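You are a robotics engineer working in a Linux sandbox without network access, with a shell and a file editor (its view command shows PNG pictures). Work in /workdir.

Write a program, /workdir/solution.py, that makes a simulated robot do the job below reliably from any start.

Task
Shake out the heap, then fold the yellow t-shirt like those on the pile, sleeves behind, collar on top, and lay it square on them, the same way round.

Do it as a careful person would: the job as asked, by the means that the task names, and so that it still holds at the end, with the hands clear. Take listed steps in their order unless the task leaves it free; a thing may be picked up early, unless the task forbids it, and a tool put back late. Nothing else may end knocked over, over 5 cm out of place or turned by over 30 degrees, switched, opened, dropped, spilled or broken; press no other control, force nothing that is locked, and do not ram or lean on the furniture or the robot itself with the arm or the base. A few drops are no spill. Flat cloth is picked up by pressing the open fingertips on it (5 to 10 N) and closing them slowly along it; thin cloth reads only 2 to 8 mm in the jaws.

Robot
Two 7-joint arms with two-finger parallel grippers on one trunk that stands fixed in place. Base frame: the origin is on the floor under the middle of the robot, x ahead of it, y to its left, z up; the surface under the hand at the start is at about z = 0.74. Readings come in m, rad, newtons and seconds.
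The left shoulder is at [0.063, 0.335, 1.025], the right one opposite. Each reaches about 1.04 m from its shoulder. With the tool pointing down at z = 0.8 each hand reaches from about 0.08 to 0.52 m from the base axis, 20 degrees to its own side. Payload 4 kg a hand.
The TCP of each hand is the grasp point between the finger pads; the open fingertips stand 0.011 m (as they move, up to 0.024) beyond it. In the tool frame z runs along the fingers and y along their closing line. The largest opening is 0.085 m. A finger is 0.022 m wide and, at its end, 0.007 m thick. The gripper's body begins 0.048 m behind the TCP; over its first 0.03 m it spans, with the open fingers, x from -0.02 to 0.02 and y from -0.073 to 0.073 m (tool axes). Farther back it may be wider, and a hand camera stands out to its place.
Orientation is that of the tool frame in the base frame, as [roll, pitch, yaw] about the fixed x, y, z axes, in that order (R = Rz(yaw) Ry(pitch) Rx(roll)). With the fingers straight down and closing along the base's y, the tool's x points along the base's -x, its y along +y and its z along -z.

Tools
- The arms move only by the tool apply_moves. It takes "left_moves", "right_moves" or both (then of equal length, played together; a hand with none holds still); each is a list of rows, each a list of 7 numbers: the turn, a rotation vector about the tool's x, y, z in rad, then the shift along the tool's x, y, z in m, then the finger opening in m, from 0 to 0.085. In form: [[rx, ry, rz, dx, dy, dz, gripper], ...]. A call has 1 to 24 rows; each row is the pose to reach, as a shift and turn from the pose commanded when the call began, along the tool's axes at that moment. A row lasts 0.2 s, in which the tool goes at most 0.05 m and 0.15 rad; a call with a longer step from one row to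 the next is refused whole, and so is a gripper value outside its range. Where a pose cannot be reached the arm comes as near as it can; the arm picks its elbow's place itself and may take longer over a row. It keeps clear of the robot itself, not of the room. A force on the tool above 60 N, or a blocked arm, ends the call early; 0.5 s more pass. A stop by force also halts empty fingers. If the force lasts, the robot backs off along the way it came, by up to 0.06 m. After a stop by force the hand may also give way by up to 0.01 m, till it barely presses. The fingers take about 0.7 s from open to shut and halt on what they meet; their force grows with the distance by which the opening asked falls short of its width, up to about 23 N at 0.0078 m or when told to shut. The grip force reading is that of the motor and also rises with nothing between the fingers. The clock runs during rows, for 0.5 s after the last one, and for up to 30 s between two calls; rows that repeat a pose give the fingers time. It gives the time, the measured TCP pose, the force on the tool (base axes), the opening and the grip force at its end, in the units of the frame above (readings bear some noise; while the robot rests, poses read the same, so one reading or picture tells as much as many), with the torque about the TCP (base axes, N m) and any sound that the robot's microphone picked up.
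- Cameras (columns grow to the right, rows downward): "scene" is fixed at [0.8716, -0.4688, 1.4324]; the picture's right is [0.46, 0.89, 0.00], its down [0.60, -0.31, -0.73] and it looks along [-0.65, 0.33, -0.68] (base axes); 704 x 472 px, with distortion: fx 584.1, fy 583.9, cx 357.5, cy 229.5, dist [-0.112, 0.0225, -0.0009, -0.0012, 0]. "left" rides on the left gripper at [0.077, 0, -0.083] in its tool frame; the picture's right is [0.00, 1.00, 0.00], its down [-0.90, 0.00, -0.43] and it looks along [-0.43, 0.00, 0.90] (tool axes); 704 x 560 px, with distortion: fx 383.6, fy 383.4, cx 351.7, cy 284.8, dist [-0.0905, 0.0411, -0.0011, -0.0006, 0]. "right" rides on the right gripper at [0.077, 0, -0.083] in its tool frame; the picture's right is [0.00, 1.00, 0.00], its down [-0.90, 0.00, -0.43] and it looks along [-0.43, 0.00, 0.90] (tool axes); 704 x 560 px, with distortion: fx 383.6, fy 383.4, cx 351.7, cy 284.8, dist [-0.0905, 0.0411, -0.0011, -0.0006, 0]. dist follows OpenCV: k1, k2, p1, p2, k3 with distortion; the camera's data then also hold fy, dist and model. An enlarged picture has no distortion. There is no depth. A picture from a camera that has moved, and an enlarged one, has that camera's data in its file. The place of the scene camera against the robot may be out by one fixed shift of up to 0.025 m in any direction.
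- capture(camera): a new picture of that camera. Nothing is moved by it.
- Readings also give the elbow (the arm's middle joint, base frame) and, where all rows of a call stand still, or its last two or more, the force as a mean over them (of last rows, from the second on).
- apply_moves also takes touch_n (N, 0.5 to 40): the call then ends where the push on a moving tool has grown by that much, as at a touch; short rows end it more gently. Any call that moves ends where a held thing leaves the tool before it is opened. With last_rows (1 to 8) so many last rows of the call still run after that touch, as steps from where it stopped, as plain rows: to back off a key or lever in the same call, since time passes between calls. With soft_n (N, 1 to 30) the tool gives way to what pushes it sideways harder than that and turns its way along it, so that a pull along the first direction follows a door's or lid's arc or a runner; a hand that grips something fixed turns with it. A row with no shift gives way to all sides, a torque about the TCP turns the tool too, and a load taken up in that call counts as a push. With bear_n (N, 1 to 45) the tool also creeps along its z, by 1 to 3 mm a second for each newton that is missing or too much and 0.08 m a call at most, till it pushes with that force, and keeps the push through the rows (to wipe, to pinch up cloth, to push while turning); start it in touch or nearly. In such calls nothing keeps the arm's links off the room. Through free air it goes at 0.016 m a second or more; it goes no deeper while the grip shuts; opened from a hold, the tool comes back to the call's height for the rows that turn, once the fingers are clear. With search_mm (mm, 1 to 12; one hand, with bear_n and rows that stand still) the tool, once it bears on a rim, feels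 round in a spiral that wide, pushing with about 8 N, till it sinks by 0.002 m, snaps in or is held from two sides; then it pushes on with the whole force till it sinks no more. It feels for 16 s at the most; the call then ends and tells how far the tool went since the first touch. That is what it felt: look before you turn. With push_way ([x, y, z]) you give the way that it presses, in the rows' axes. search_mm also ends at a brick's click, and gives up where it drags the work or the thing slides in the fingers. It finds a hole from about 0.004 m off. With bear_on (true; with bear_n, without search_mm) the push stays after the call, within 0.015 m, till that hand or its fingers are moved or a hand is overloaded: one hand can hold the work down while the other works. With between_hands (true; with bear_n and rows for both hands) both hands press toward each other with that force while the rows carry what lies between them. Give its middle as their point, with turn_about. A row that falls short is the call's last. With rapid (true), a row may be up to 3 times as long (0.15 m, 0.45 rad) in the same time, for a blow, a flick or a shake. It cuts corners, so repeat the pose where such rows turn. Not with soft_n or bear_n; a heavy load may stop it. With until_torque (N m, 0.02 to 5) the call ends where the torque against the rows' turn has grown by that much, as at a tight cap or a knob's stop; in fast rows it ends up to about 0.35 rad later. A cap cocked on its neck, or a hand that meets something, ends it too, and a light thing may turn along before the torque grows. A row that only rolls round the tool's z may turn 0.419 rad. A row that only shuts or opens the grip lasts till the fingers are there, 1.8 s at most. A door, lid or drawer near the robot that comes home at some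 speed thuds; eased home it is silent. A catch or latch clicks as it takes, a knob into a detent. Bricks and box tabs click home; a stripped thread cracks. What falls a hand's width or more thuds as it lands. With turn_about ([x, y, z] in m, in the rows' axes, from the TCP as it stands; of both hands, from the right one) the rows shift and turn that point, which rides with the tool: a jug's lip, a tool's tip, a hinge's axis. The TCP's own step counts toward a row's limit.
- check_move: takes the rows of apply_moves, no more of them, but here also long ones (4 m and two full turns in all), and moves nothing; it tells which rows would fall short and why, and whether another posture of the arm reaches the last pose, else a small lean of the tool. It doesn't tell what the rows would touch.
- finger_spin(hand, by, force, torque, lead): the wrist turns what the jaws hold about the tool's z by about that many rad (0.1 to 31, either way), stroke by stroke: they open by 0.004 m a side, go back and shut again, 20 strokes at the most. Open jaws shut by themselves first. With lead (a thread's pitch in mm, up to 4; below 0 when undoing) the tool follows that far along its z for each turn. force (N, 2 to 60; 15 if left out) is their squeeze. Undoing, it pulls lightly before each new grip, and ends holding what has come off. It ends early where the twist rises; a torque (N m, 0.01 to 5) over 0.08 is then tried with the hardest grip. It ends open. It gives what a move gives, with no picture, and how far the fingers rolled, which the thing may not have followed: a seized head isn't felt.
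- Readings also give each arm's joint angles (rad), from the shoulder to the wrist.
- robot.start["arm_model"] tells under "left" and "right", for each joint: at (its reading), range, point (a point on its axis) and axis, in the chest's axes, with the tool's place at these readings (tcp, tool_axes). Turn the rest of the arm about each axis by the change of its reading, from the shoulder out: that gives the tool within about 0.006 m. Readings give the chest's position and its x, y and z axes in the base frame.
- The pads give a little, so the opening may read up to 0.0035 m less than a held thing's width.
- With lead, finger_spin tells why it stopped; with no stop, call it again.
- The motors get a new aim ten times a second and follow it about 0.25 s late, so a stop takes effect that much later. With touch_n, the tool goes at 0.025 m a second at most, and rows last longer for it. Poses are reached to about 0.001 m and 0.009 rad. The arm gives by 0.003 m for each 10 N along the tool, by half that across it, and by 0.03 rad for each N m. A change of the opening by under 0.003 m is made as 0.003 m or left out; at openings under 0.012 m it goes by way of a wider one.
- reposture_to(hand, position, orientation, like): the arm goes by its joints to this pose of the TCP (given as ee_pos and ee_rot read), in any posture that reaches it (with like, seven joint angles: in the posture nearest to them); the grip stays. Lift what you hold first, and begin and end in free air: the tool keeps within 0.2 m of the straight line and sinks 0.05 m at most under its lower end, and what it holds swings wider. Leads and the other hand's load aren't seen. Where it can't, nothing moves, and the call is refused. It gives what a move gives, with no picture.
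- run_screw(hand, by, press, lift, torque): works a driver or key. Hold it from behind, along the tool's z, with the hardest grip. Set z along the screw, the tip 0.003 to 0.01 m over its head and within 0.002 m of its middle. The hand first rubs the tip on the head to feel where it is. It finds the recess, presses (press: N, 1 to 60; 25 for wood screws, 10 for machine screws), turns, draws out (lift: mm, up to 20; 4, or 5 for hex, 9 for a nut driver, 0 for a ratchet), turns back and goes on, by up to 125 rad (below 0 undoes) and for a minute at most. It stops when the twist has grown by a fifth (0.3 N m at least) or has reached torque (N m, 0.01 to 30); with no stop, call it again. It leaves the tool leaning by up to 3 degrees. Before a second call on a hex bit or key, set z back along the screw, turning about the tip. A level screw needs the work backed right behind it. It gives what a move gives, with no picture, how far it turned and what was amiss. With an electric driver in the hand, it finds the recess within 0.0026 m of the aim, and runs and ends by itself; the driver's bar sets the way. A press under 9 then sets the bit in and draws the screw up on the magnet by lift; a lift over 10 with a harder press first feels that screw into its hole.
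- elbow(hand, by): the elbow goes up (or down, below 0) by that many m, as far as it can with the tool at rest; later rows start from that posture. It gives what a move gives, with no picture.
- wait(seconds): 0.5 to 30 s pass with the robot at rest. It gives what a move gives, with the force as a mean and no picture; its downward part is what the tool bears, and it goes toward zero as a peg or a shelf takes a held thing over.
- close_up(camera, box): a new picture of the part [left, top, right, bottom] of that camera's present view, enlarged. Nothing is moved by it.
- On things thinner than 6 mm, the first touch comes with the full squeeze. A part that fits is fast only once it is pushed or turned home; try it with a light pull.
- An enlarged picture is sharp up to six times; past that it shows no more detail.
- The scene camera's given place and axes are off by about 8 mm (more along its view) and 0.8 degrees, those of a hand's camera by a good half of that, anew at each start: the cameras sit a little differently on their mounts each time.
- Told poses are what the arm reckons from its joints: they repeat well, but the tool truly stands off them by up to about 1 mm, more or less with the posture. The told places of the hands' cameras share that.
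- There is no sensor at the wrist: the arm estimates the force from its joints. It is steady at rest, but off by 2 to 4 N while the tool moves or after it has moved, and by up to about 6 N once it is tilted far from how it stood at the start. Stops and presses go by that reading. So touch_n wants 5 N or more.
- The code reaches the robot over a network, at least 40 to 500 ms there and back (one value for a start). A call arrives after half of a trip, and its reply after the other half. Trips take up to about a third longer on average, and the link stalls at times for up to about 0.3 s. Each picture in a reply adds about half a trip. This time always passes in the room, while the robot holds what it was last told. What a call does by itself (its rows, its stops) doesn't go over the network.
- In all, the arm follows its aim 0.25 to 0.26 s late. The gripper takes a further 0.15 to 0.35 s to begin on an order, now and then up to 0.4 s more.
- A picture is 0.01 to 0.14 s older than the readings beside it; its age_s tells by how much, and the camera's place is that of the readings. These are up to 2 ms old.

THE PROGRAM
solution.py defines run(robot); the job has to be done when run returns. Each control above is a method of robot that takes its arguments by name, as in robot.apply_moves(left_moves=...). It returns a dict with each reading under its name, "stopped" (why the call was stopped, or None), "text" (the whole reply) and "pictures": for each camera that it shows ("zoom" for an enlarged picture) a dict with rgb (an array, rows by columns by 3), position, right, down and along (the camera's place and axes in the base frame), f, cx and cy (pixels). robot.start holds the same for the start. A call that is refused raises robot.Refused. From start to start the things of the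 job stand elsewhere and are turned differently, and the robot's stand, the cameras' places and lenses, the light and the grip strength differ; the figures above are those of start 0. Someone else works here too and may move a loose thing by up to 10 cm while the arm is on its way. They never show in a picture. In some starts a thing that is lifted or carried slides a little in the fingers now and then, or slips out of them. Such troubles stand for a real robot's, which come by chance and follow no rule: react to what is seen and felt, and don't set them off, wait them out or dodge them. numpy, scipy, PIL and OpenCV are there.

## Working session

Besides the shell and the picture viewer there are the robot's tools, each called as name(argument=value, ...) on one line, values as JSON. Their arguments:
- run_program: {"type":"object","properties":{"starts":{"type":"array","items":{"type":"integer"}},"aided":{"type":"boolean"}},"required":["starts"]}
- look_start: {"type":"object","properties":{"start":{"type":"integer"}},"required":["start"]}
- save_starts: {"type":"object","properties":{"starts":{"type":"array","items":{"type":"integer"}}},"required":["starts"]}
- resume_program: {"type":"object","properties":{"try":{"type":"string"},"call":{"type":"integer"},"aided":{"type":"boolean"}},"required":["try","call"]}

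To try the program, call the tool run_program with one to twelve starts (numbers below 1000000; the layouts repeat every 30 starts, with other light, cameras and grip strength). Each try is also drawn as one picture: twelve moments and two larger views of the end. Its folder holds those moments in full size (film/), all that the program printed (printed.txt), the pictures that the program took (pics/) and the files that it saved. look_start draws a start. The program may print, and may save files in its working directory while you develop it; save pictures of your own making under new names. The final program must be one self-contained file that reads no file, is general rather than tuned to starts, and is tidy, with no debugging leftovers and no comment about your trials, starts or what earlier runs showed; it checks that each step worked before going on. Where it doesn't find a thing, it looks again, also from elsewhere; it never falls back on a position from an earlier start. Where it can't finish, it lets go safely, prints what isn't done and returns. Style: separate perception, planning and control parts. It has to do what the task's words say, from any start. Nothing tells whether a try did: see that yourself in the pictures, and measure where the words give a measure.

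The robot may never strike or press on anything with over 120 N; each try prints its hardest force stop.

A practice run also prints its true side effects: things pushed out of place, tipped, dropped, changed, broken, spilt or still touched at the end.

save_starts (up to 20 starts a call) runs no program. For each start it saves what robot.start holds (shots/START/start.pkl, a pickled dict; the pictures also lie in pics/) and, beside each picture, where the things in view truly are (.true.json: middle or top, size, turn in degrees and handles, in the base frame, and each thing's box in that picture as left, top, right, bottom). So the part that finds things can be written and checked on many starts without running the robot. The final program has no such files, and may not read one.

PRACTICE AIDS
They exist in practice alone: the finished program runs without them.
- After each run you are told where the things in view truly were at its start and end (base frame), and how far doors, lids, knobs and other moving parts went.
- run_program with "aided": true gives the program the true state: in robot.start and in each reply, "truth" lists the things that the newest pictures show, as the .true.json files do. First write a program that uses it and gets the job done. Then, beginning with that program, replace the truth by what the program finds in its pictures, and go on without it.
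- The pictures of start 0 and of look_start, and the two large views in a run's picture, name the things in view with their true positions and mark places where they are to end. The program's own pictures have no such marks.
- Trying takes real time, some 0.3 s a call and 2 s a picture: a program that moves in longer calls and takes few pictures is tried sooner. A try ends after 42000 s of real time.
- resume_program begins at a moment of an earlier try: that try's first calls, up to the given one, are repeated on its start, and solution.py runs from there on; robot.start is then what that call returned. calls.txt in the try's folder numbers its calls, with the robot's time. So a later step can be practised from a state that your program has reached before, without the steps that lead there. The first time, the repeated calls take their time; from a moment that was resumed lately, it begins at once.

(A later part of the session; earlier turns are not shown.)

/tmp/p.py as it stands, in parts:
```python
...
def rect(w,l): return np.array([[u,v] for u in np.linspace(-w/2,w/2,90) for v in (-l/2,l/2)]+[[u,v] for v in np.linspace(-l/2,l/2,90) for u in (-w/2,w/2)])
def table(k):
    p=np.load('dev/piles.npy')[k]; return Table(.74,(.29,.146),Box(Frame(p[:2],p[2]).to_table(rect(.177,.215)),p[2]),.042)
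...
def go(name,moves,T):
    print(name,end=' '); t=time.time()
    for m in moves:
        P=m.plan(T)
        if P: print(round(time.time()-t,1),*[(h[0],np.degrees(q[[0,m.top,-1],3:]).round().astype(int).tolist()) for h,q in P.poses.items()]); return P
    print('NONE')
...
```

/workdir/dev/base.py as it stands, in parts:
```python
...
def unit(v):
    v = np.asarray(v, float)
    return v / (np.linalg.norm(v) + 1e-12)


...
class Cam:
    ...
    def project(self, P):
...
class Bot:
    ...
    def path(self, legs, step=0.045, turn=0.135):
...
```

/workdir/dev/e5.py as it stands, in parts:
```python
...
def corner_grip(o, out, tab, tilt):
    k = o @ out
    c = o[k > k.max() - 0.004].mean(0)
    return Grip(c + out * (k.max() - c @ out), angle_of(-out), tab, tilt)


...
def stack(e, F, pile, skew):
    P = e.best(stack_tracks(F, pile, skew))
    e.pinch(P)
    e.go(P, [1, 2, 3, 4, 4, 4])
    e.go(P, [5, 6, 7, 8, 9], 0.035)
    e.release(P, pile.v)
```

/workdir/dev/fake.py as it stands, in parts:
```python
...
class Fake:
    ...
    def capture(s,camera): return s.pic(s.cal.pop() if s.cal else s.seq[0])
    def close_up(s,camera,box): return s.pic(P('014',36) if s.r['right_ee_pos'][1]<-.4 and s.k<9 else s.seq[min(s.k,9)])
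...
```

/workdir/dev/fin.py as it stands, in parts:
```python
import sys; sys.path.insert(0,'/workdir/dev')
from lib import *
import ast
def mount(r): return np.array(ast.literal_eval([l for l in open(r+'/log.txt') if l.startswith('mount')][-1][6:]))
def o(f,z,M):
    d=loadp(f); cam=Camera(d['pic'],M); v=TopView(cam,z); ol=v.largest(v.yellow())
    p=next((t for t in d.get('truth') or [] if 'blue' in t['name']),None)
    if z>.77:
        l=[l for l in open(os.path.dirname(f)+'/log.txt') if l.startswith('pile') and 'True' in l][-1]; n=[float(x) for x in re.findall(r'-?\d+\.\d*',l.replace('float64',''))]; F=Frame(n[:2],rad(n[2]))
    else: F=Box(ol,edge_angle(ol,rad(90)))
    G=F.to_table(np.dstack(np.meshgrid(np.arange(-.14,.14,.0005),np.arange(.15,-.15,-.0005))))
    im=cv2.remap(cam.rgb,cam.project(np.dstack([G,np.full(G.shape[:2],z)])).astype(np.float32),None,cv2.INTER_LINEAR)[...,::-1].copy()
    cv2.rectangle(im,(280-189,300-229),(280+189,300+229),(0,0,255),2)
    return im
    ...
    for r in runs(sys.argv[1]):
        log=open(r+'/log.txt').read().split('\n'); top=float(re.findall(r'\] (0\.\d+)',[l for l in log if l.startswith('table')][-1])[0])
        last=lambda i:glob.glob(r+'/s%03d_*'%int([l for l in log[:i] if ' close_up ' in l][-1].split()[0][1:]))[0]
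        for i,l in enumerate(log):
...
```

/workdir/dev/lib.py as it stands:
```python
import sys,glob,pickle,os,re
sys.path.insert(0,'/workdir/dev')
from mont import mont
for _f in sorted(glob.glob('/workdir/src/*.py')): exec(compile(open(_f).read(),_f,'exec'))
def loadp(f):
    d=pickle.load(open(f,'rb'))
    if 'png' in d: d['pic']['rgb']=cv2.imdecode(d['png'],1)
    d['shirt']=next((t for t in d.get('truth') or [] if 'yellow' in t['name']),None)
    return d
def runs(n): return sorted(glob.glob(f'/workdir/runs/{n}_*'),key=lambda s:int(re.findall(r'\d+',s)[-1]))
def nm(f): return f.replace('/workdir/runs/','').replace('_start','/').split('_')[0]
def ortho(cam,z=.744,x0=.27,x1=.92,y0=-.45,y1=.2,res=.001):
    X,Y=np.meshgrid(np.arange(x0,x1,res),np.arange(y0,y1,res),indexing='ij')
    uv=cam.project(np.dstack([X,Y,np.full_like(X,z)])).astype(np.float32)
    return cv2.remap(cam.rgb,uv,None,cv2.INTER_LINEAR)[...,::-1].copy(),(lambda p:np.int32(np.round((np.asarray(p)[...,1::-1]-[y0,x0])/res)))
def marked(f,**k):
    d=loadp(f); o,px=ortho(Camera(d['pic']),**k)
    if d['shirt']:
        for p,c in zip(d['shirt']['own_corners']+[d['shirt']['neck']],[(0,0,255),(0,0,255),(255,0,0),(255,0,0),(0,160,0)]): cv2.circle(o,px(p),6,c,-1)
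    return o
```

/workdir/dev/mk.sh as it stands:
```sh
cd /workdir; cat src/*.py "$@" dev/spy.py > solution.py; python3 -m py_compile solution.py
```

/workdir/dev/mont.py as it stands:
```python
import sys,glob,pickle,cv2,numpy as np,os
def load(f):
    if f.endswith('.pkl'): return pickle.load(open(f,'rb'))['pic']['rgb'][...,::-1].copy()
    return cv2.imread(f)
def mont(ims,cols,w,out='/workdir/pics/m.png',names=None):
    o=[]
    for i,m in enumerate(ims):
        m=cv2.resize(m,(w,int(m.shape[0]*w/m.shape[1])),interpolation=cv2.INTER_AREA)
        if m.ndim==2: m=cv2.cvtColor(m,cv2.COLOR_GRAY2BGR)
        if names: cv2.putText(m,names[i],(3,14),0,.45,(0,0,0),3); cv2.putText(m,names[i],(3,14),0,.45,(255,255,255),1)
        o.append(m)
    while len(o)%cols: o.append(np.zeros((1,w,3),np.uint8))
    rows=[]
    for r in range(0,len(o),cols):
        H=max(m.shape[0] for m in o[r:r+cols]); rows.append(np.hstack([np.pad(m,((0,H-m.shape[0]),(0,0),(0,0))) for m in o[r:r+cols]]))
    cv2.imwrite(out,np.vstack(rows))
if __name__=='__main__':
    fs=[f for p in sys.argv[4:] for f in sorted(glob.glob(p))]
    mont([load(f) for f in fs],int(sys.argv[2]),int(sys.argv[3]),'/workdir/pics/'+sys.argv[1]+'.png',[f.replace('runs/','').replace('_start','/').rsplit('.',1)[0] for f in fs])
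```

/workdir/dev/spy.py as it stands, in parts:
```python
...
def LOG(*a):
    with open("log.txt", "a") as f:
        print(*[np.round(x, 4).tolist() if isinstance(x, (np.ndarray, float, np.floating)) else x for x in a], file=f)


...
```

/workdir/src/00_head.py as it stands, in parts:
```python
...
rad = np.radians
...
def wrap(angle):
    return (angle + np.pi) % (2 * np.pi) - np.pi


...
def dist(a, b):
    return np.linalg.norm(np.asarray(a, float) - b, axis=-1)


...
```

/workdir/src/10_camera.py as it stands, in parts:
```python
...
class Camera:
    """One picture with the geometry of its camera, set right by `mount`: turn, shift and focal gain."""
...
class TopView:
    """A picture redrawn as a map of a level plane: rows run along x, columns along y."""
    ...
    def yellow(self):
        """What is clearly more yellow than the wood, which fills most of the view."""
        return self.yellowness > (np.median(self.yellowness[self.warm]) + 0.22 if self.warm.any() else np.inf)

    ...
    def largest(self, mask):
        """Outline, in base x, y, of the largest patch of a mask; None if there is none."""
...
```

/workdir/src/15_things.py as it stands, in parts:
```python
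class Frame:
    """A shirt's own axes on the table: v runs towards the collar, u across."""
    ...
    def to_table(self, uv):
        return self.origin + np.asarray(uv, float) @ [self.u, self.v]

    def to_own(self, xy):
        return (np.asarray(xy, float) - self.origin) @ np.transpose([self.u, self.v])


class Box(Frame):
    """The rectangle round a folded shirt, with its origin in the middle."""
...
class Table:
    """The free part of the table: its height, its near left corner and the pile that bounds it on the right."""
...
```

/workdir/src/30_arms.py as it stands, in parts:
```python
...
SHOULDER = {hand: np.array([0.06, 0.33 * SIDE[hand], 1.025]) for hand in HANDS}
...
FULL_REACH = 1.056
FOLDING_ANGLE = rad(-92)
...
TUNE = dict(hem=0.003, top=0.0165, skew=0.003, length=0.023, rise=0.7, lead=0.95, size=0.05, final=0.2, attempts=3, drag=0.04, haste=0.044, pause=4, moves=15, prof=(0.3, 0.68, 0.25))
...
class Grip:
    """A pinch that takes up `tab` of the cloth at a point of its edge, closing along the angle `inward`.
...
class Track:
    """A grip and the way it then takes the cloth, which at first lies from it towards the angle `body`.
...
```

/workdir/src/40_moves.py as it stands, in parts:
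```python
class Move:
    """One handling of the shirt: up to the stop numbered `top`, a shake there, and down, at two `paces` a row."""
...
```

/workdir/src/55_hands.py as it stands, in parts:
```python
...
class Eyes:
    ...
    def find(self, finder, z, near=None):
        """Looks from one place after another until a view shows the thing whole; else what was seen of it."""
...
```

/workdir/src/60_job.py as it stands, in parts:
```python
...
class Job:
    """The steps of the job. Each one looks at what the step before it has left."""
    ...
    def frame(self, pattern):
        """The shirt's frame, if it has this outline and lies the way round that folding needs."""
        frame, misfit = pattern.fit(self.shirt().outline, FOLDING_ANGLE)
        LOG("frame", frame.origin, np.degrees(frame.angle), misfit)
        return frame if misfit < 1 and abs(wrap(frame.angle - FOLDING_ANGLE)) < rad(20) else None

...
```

View /workdir/pics/m.png

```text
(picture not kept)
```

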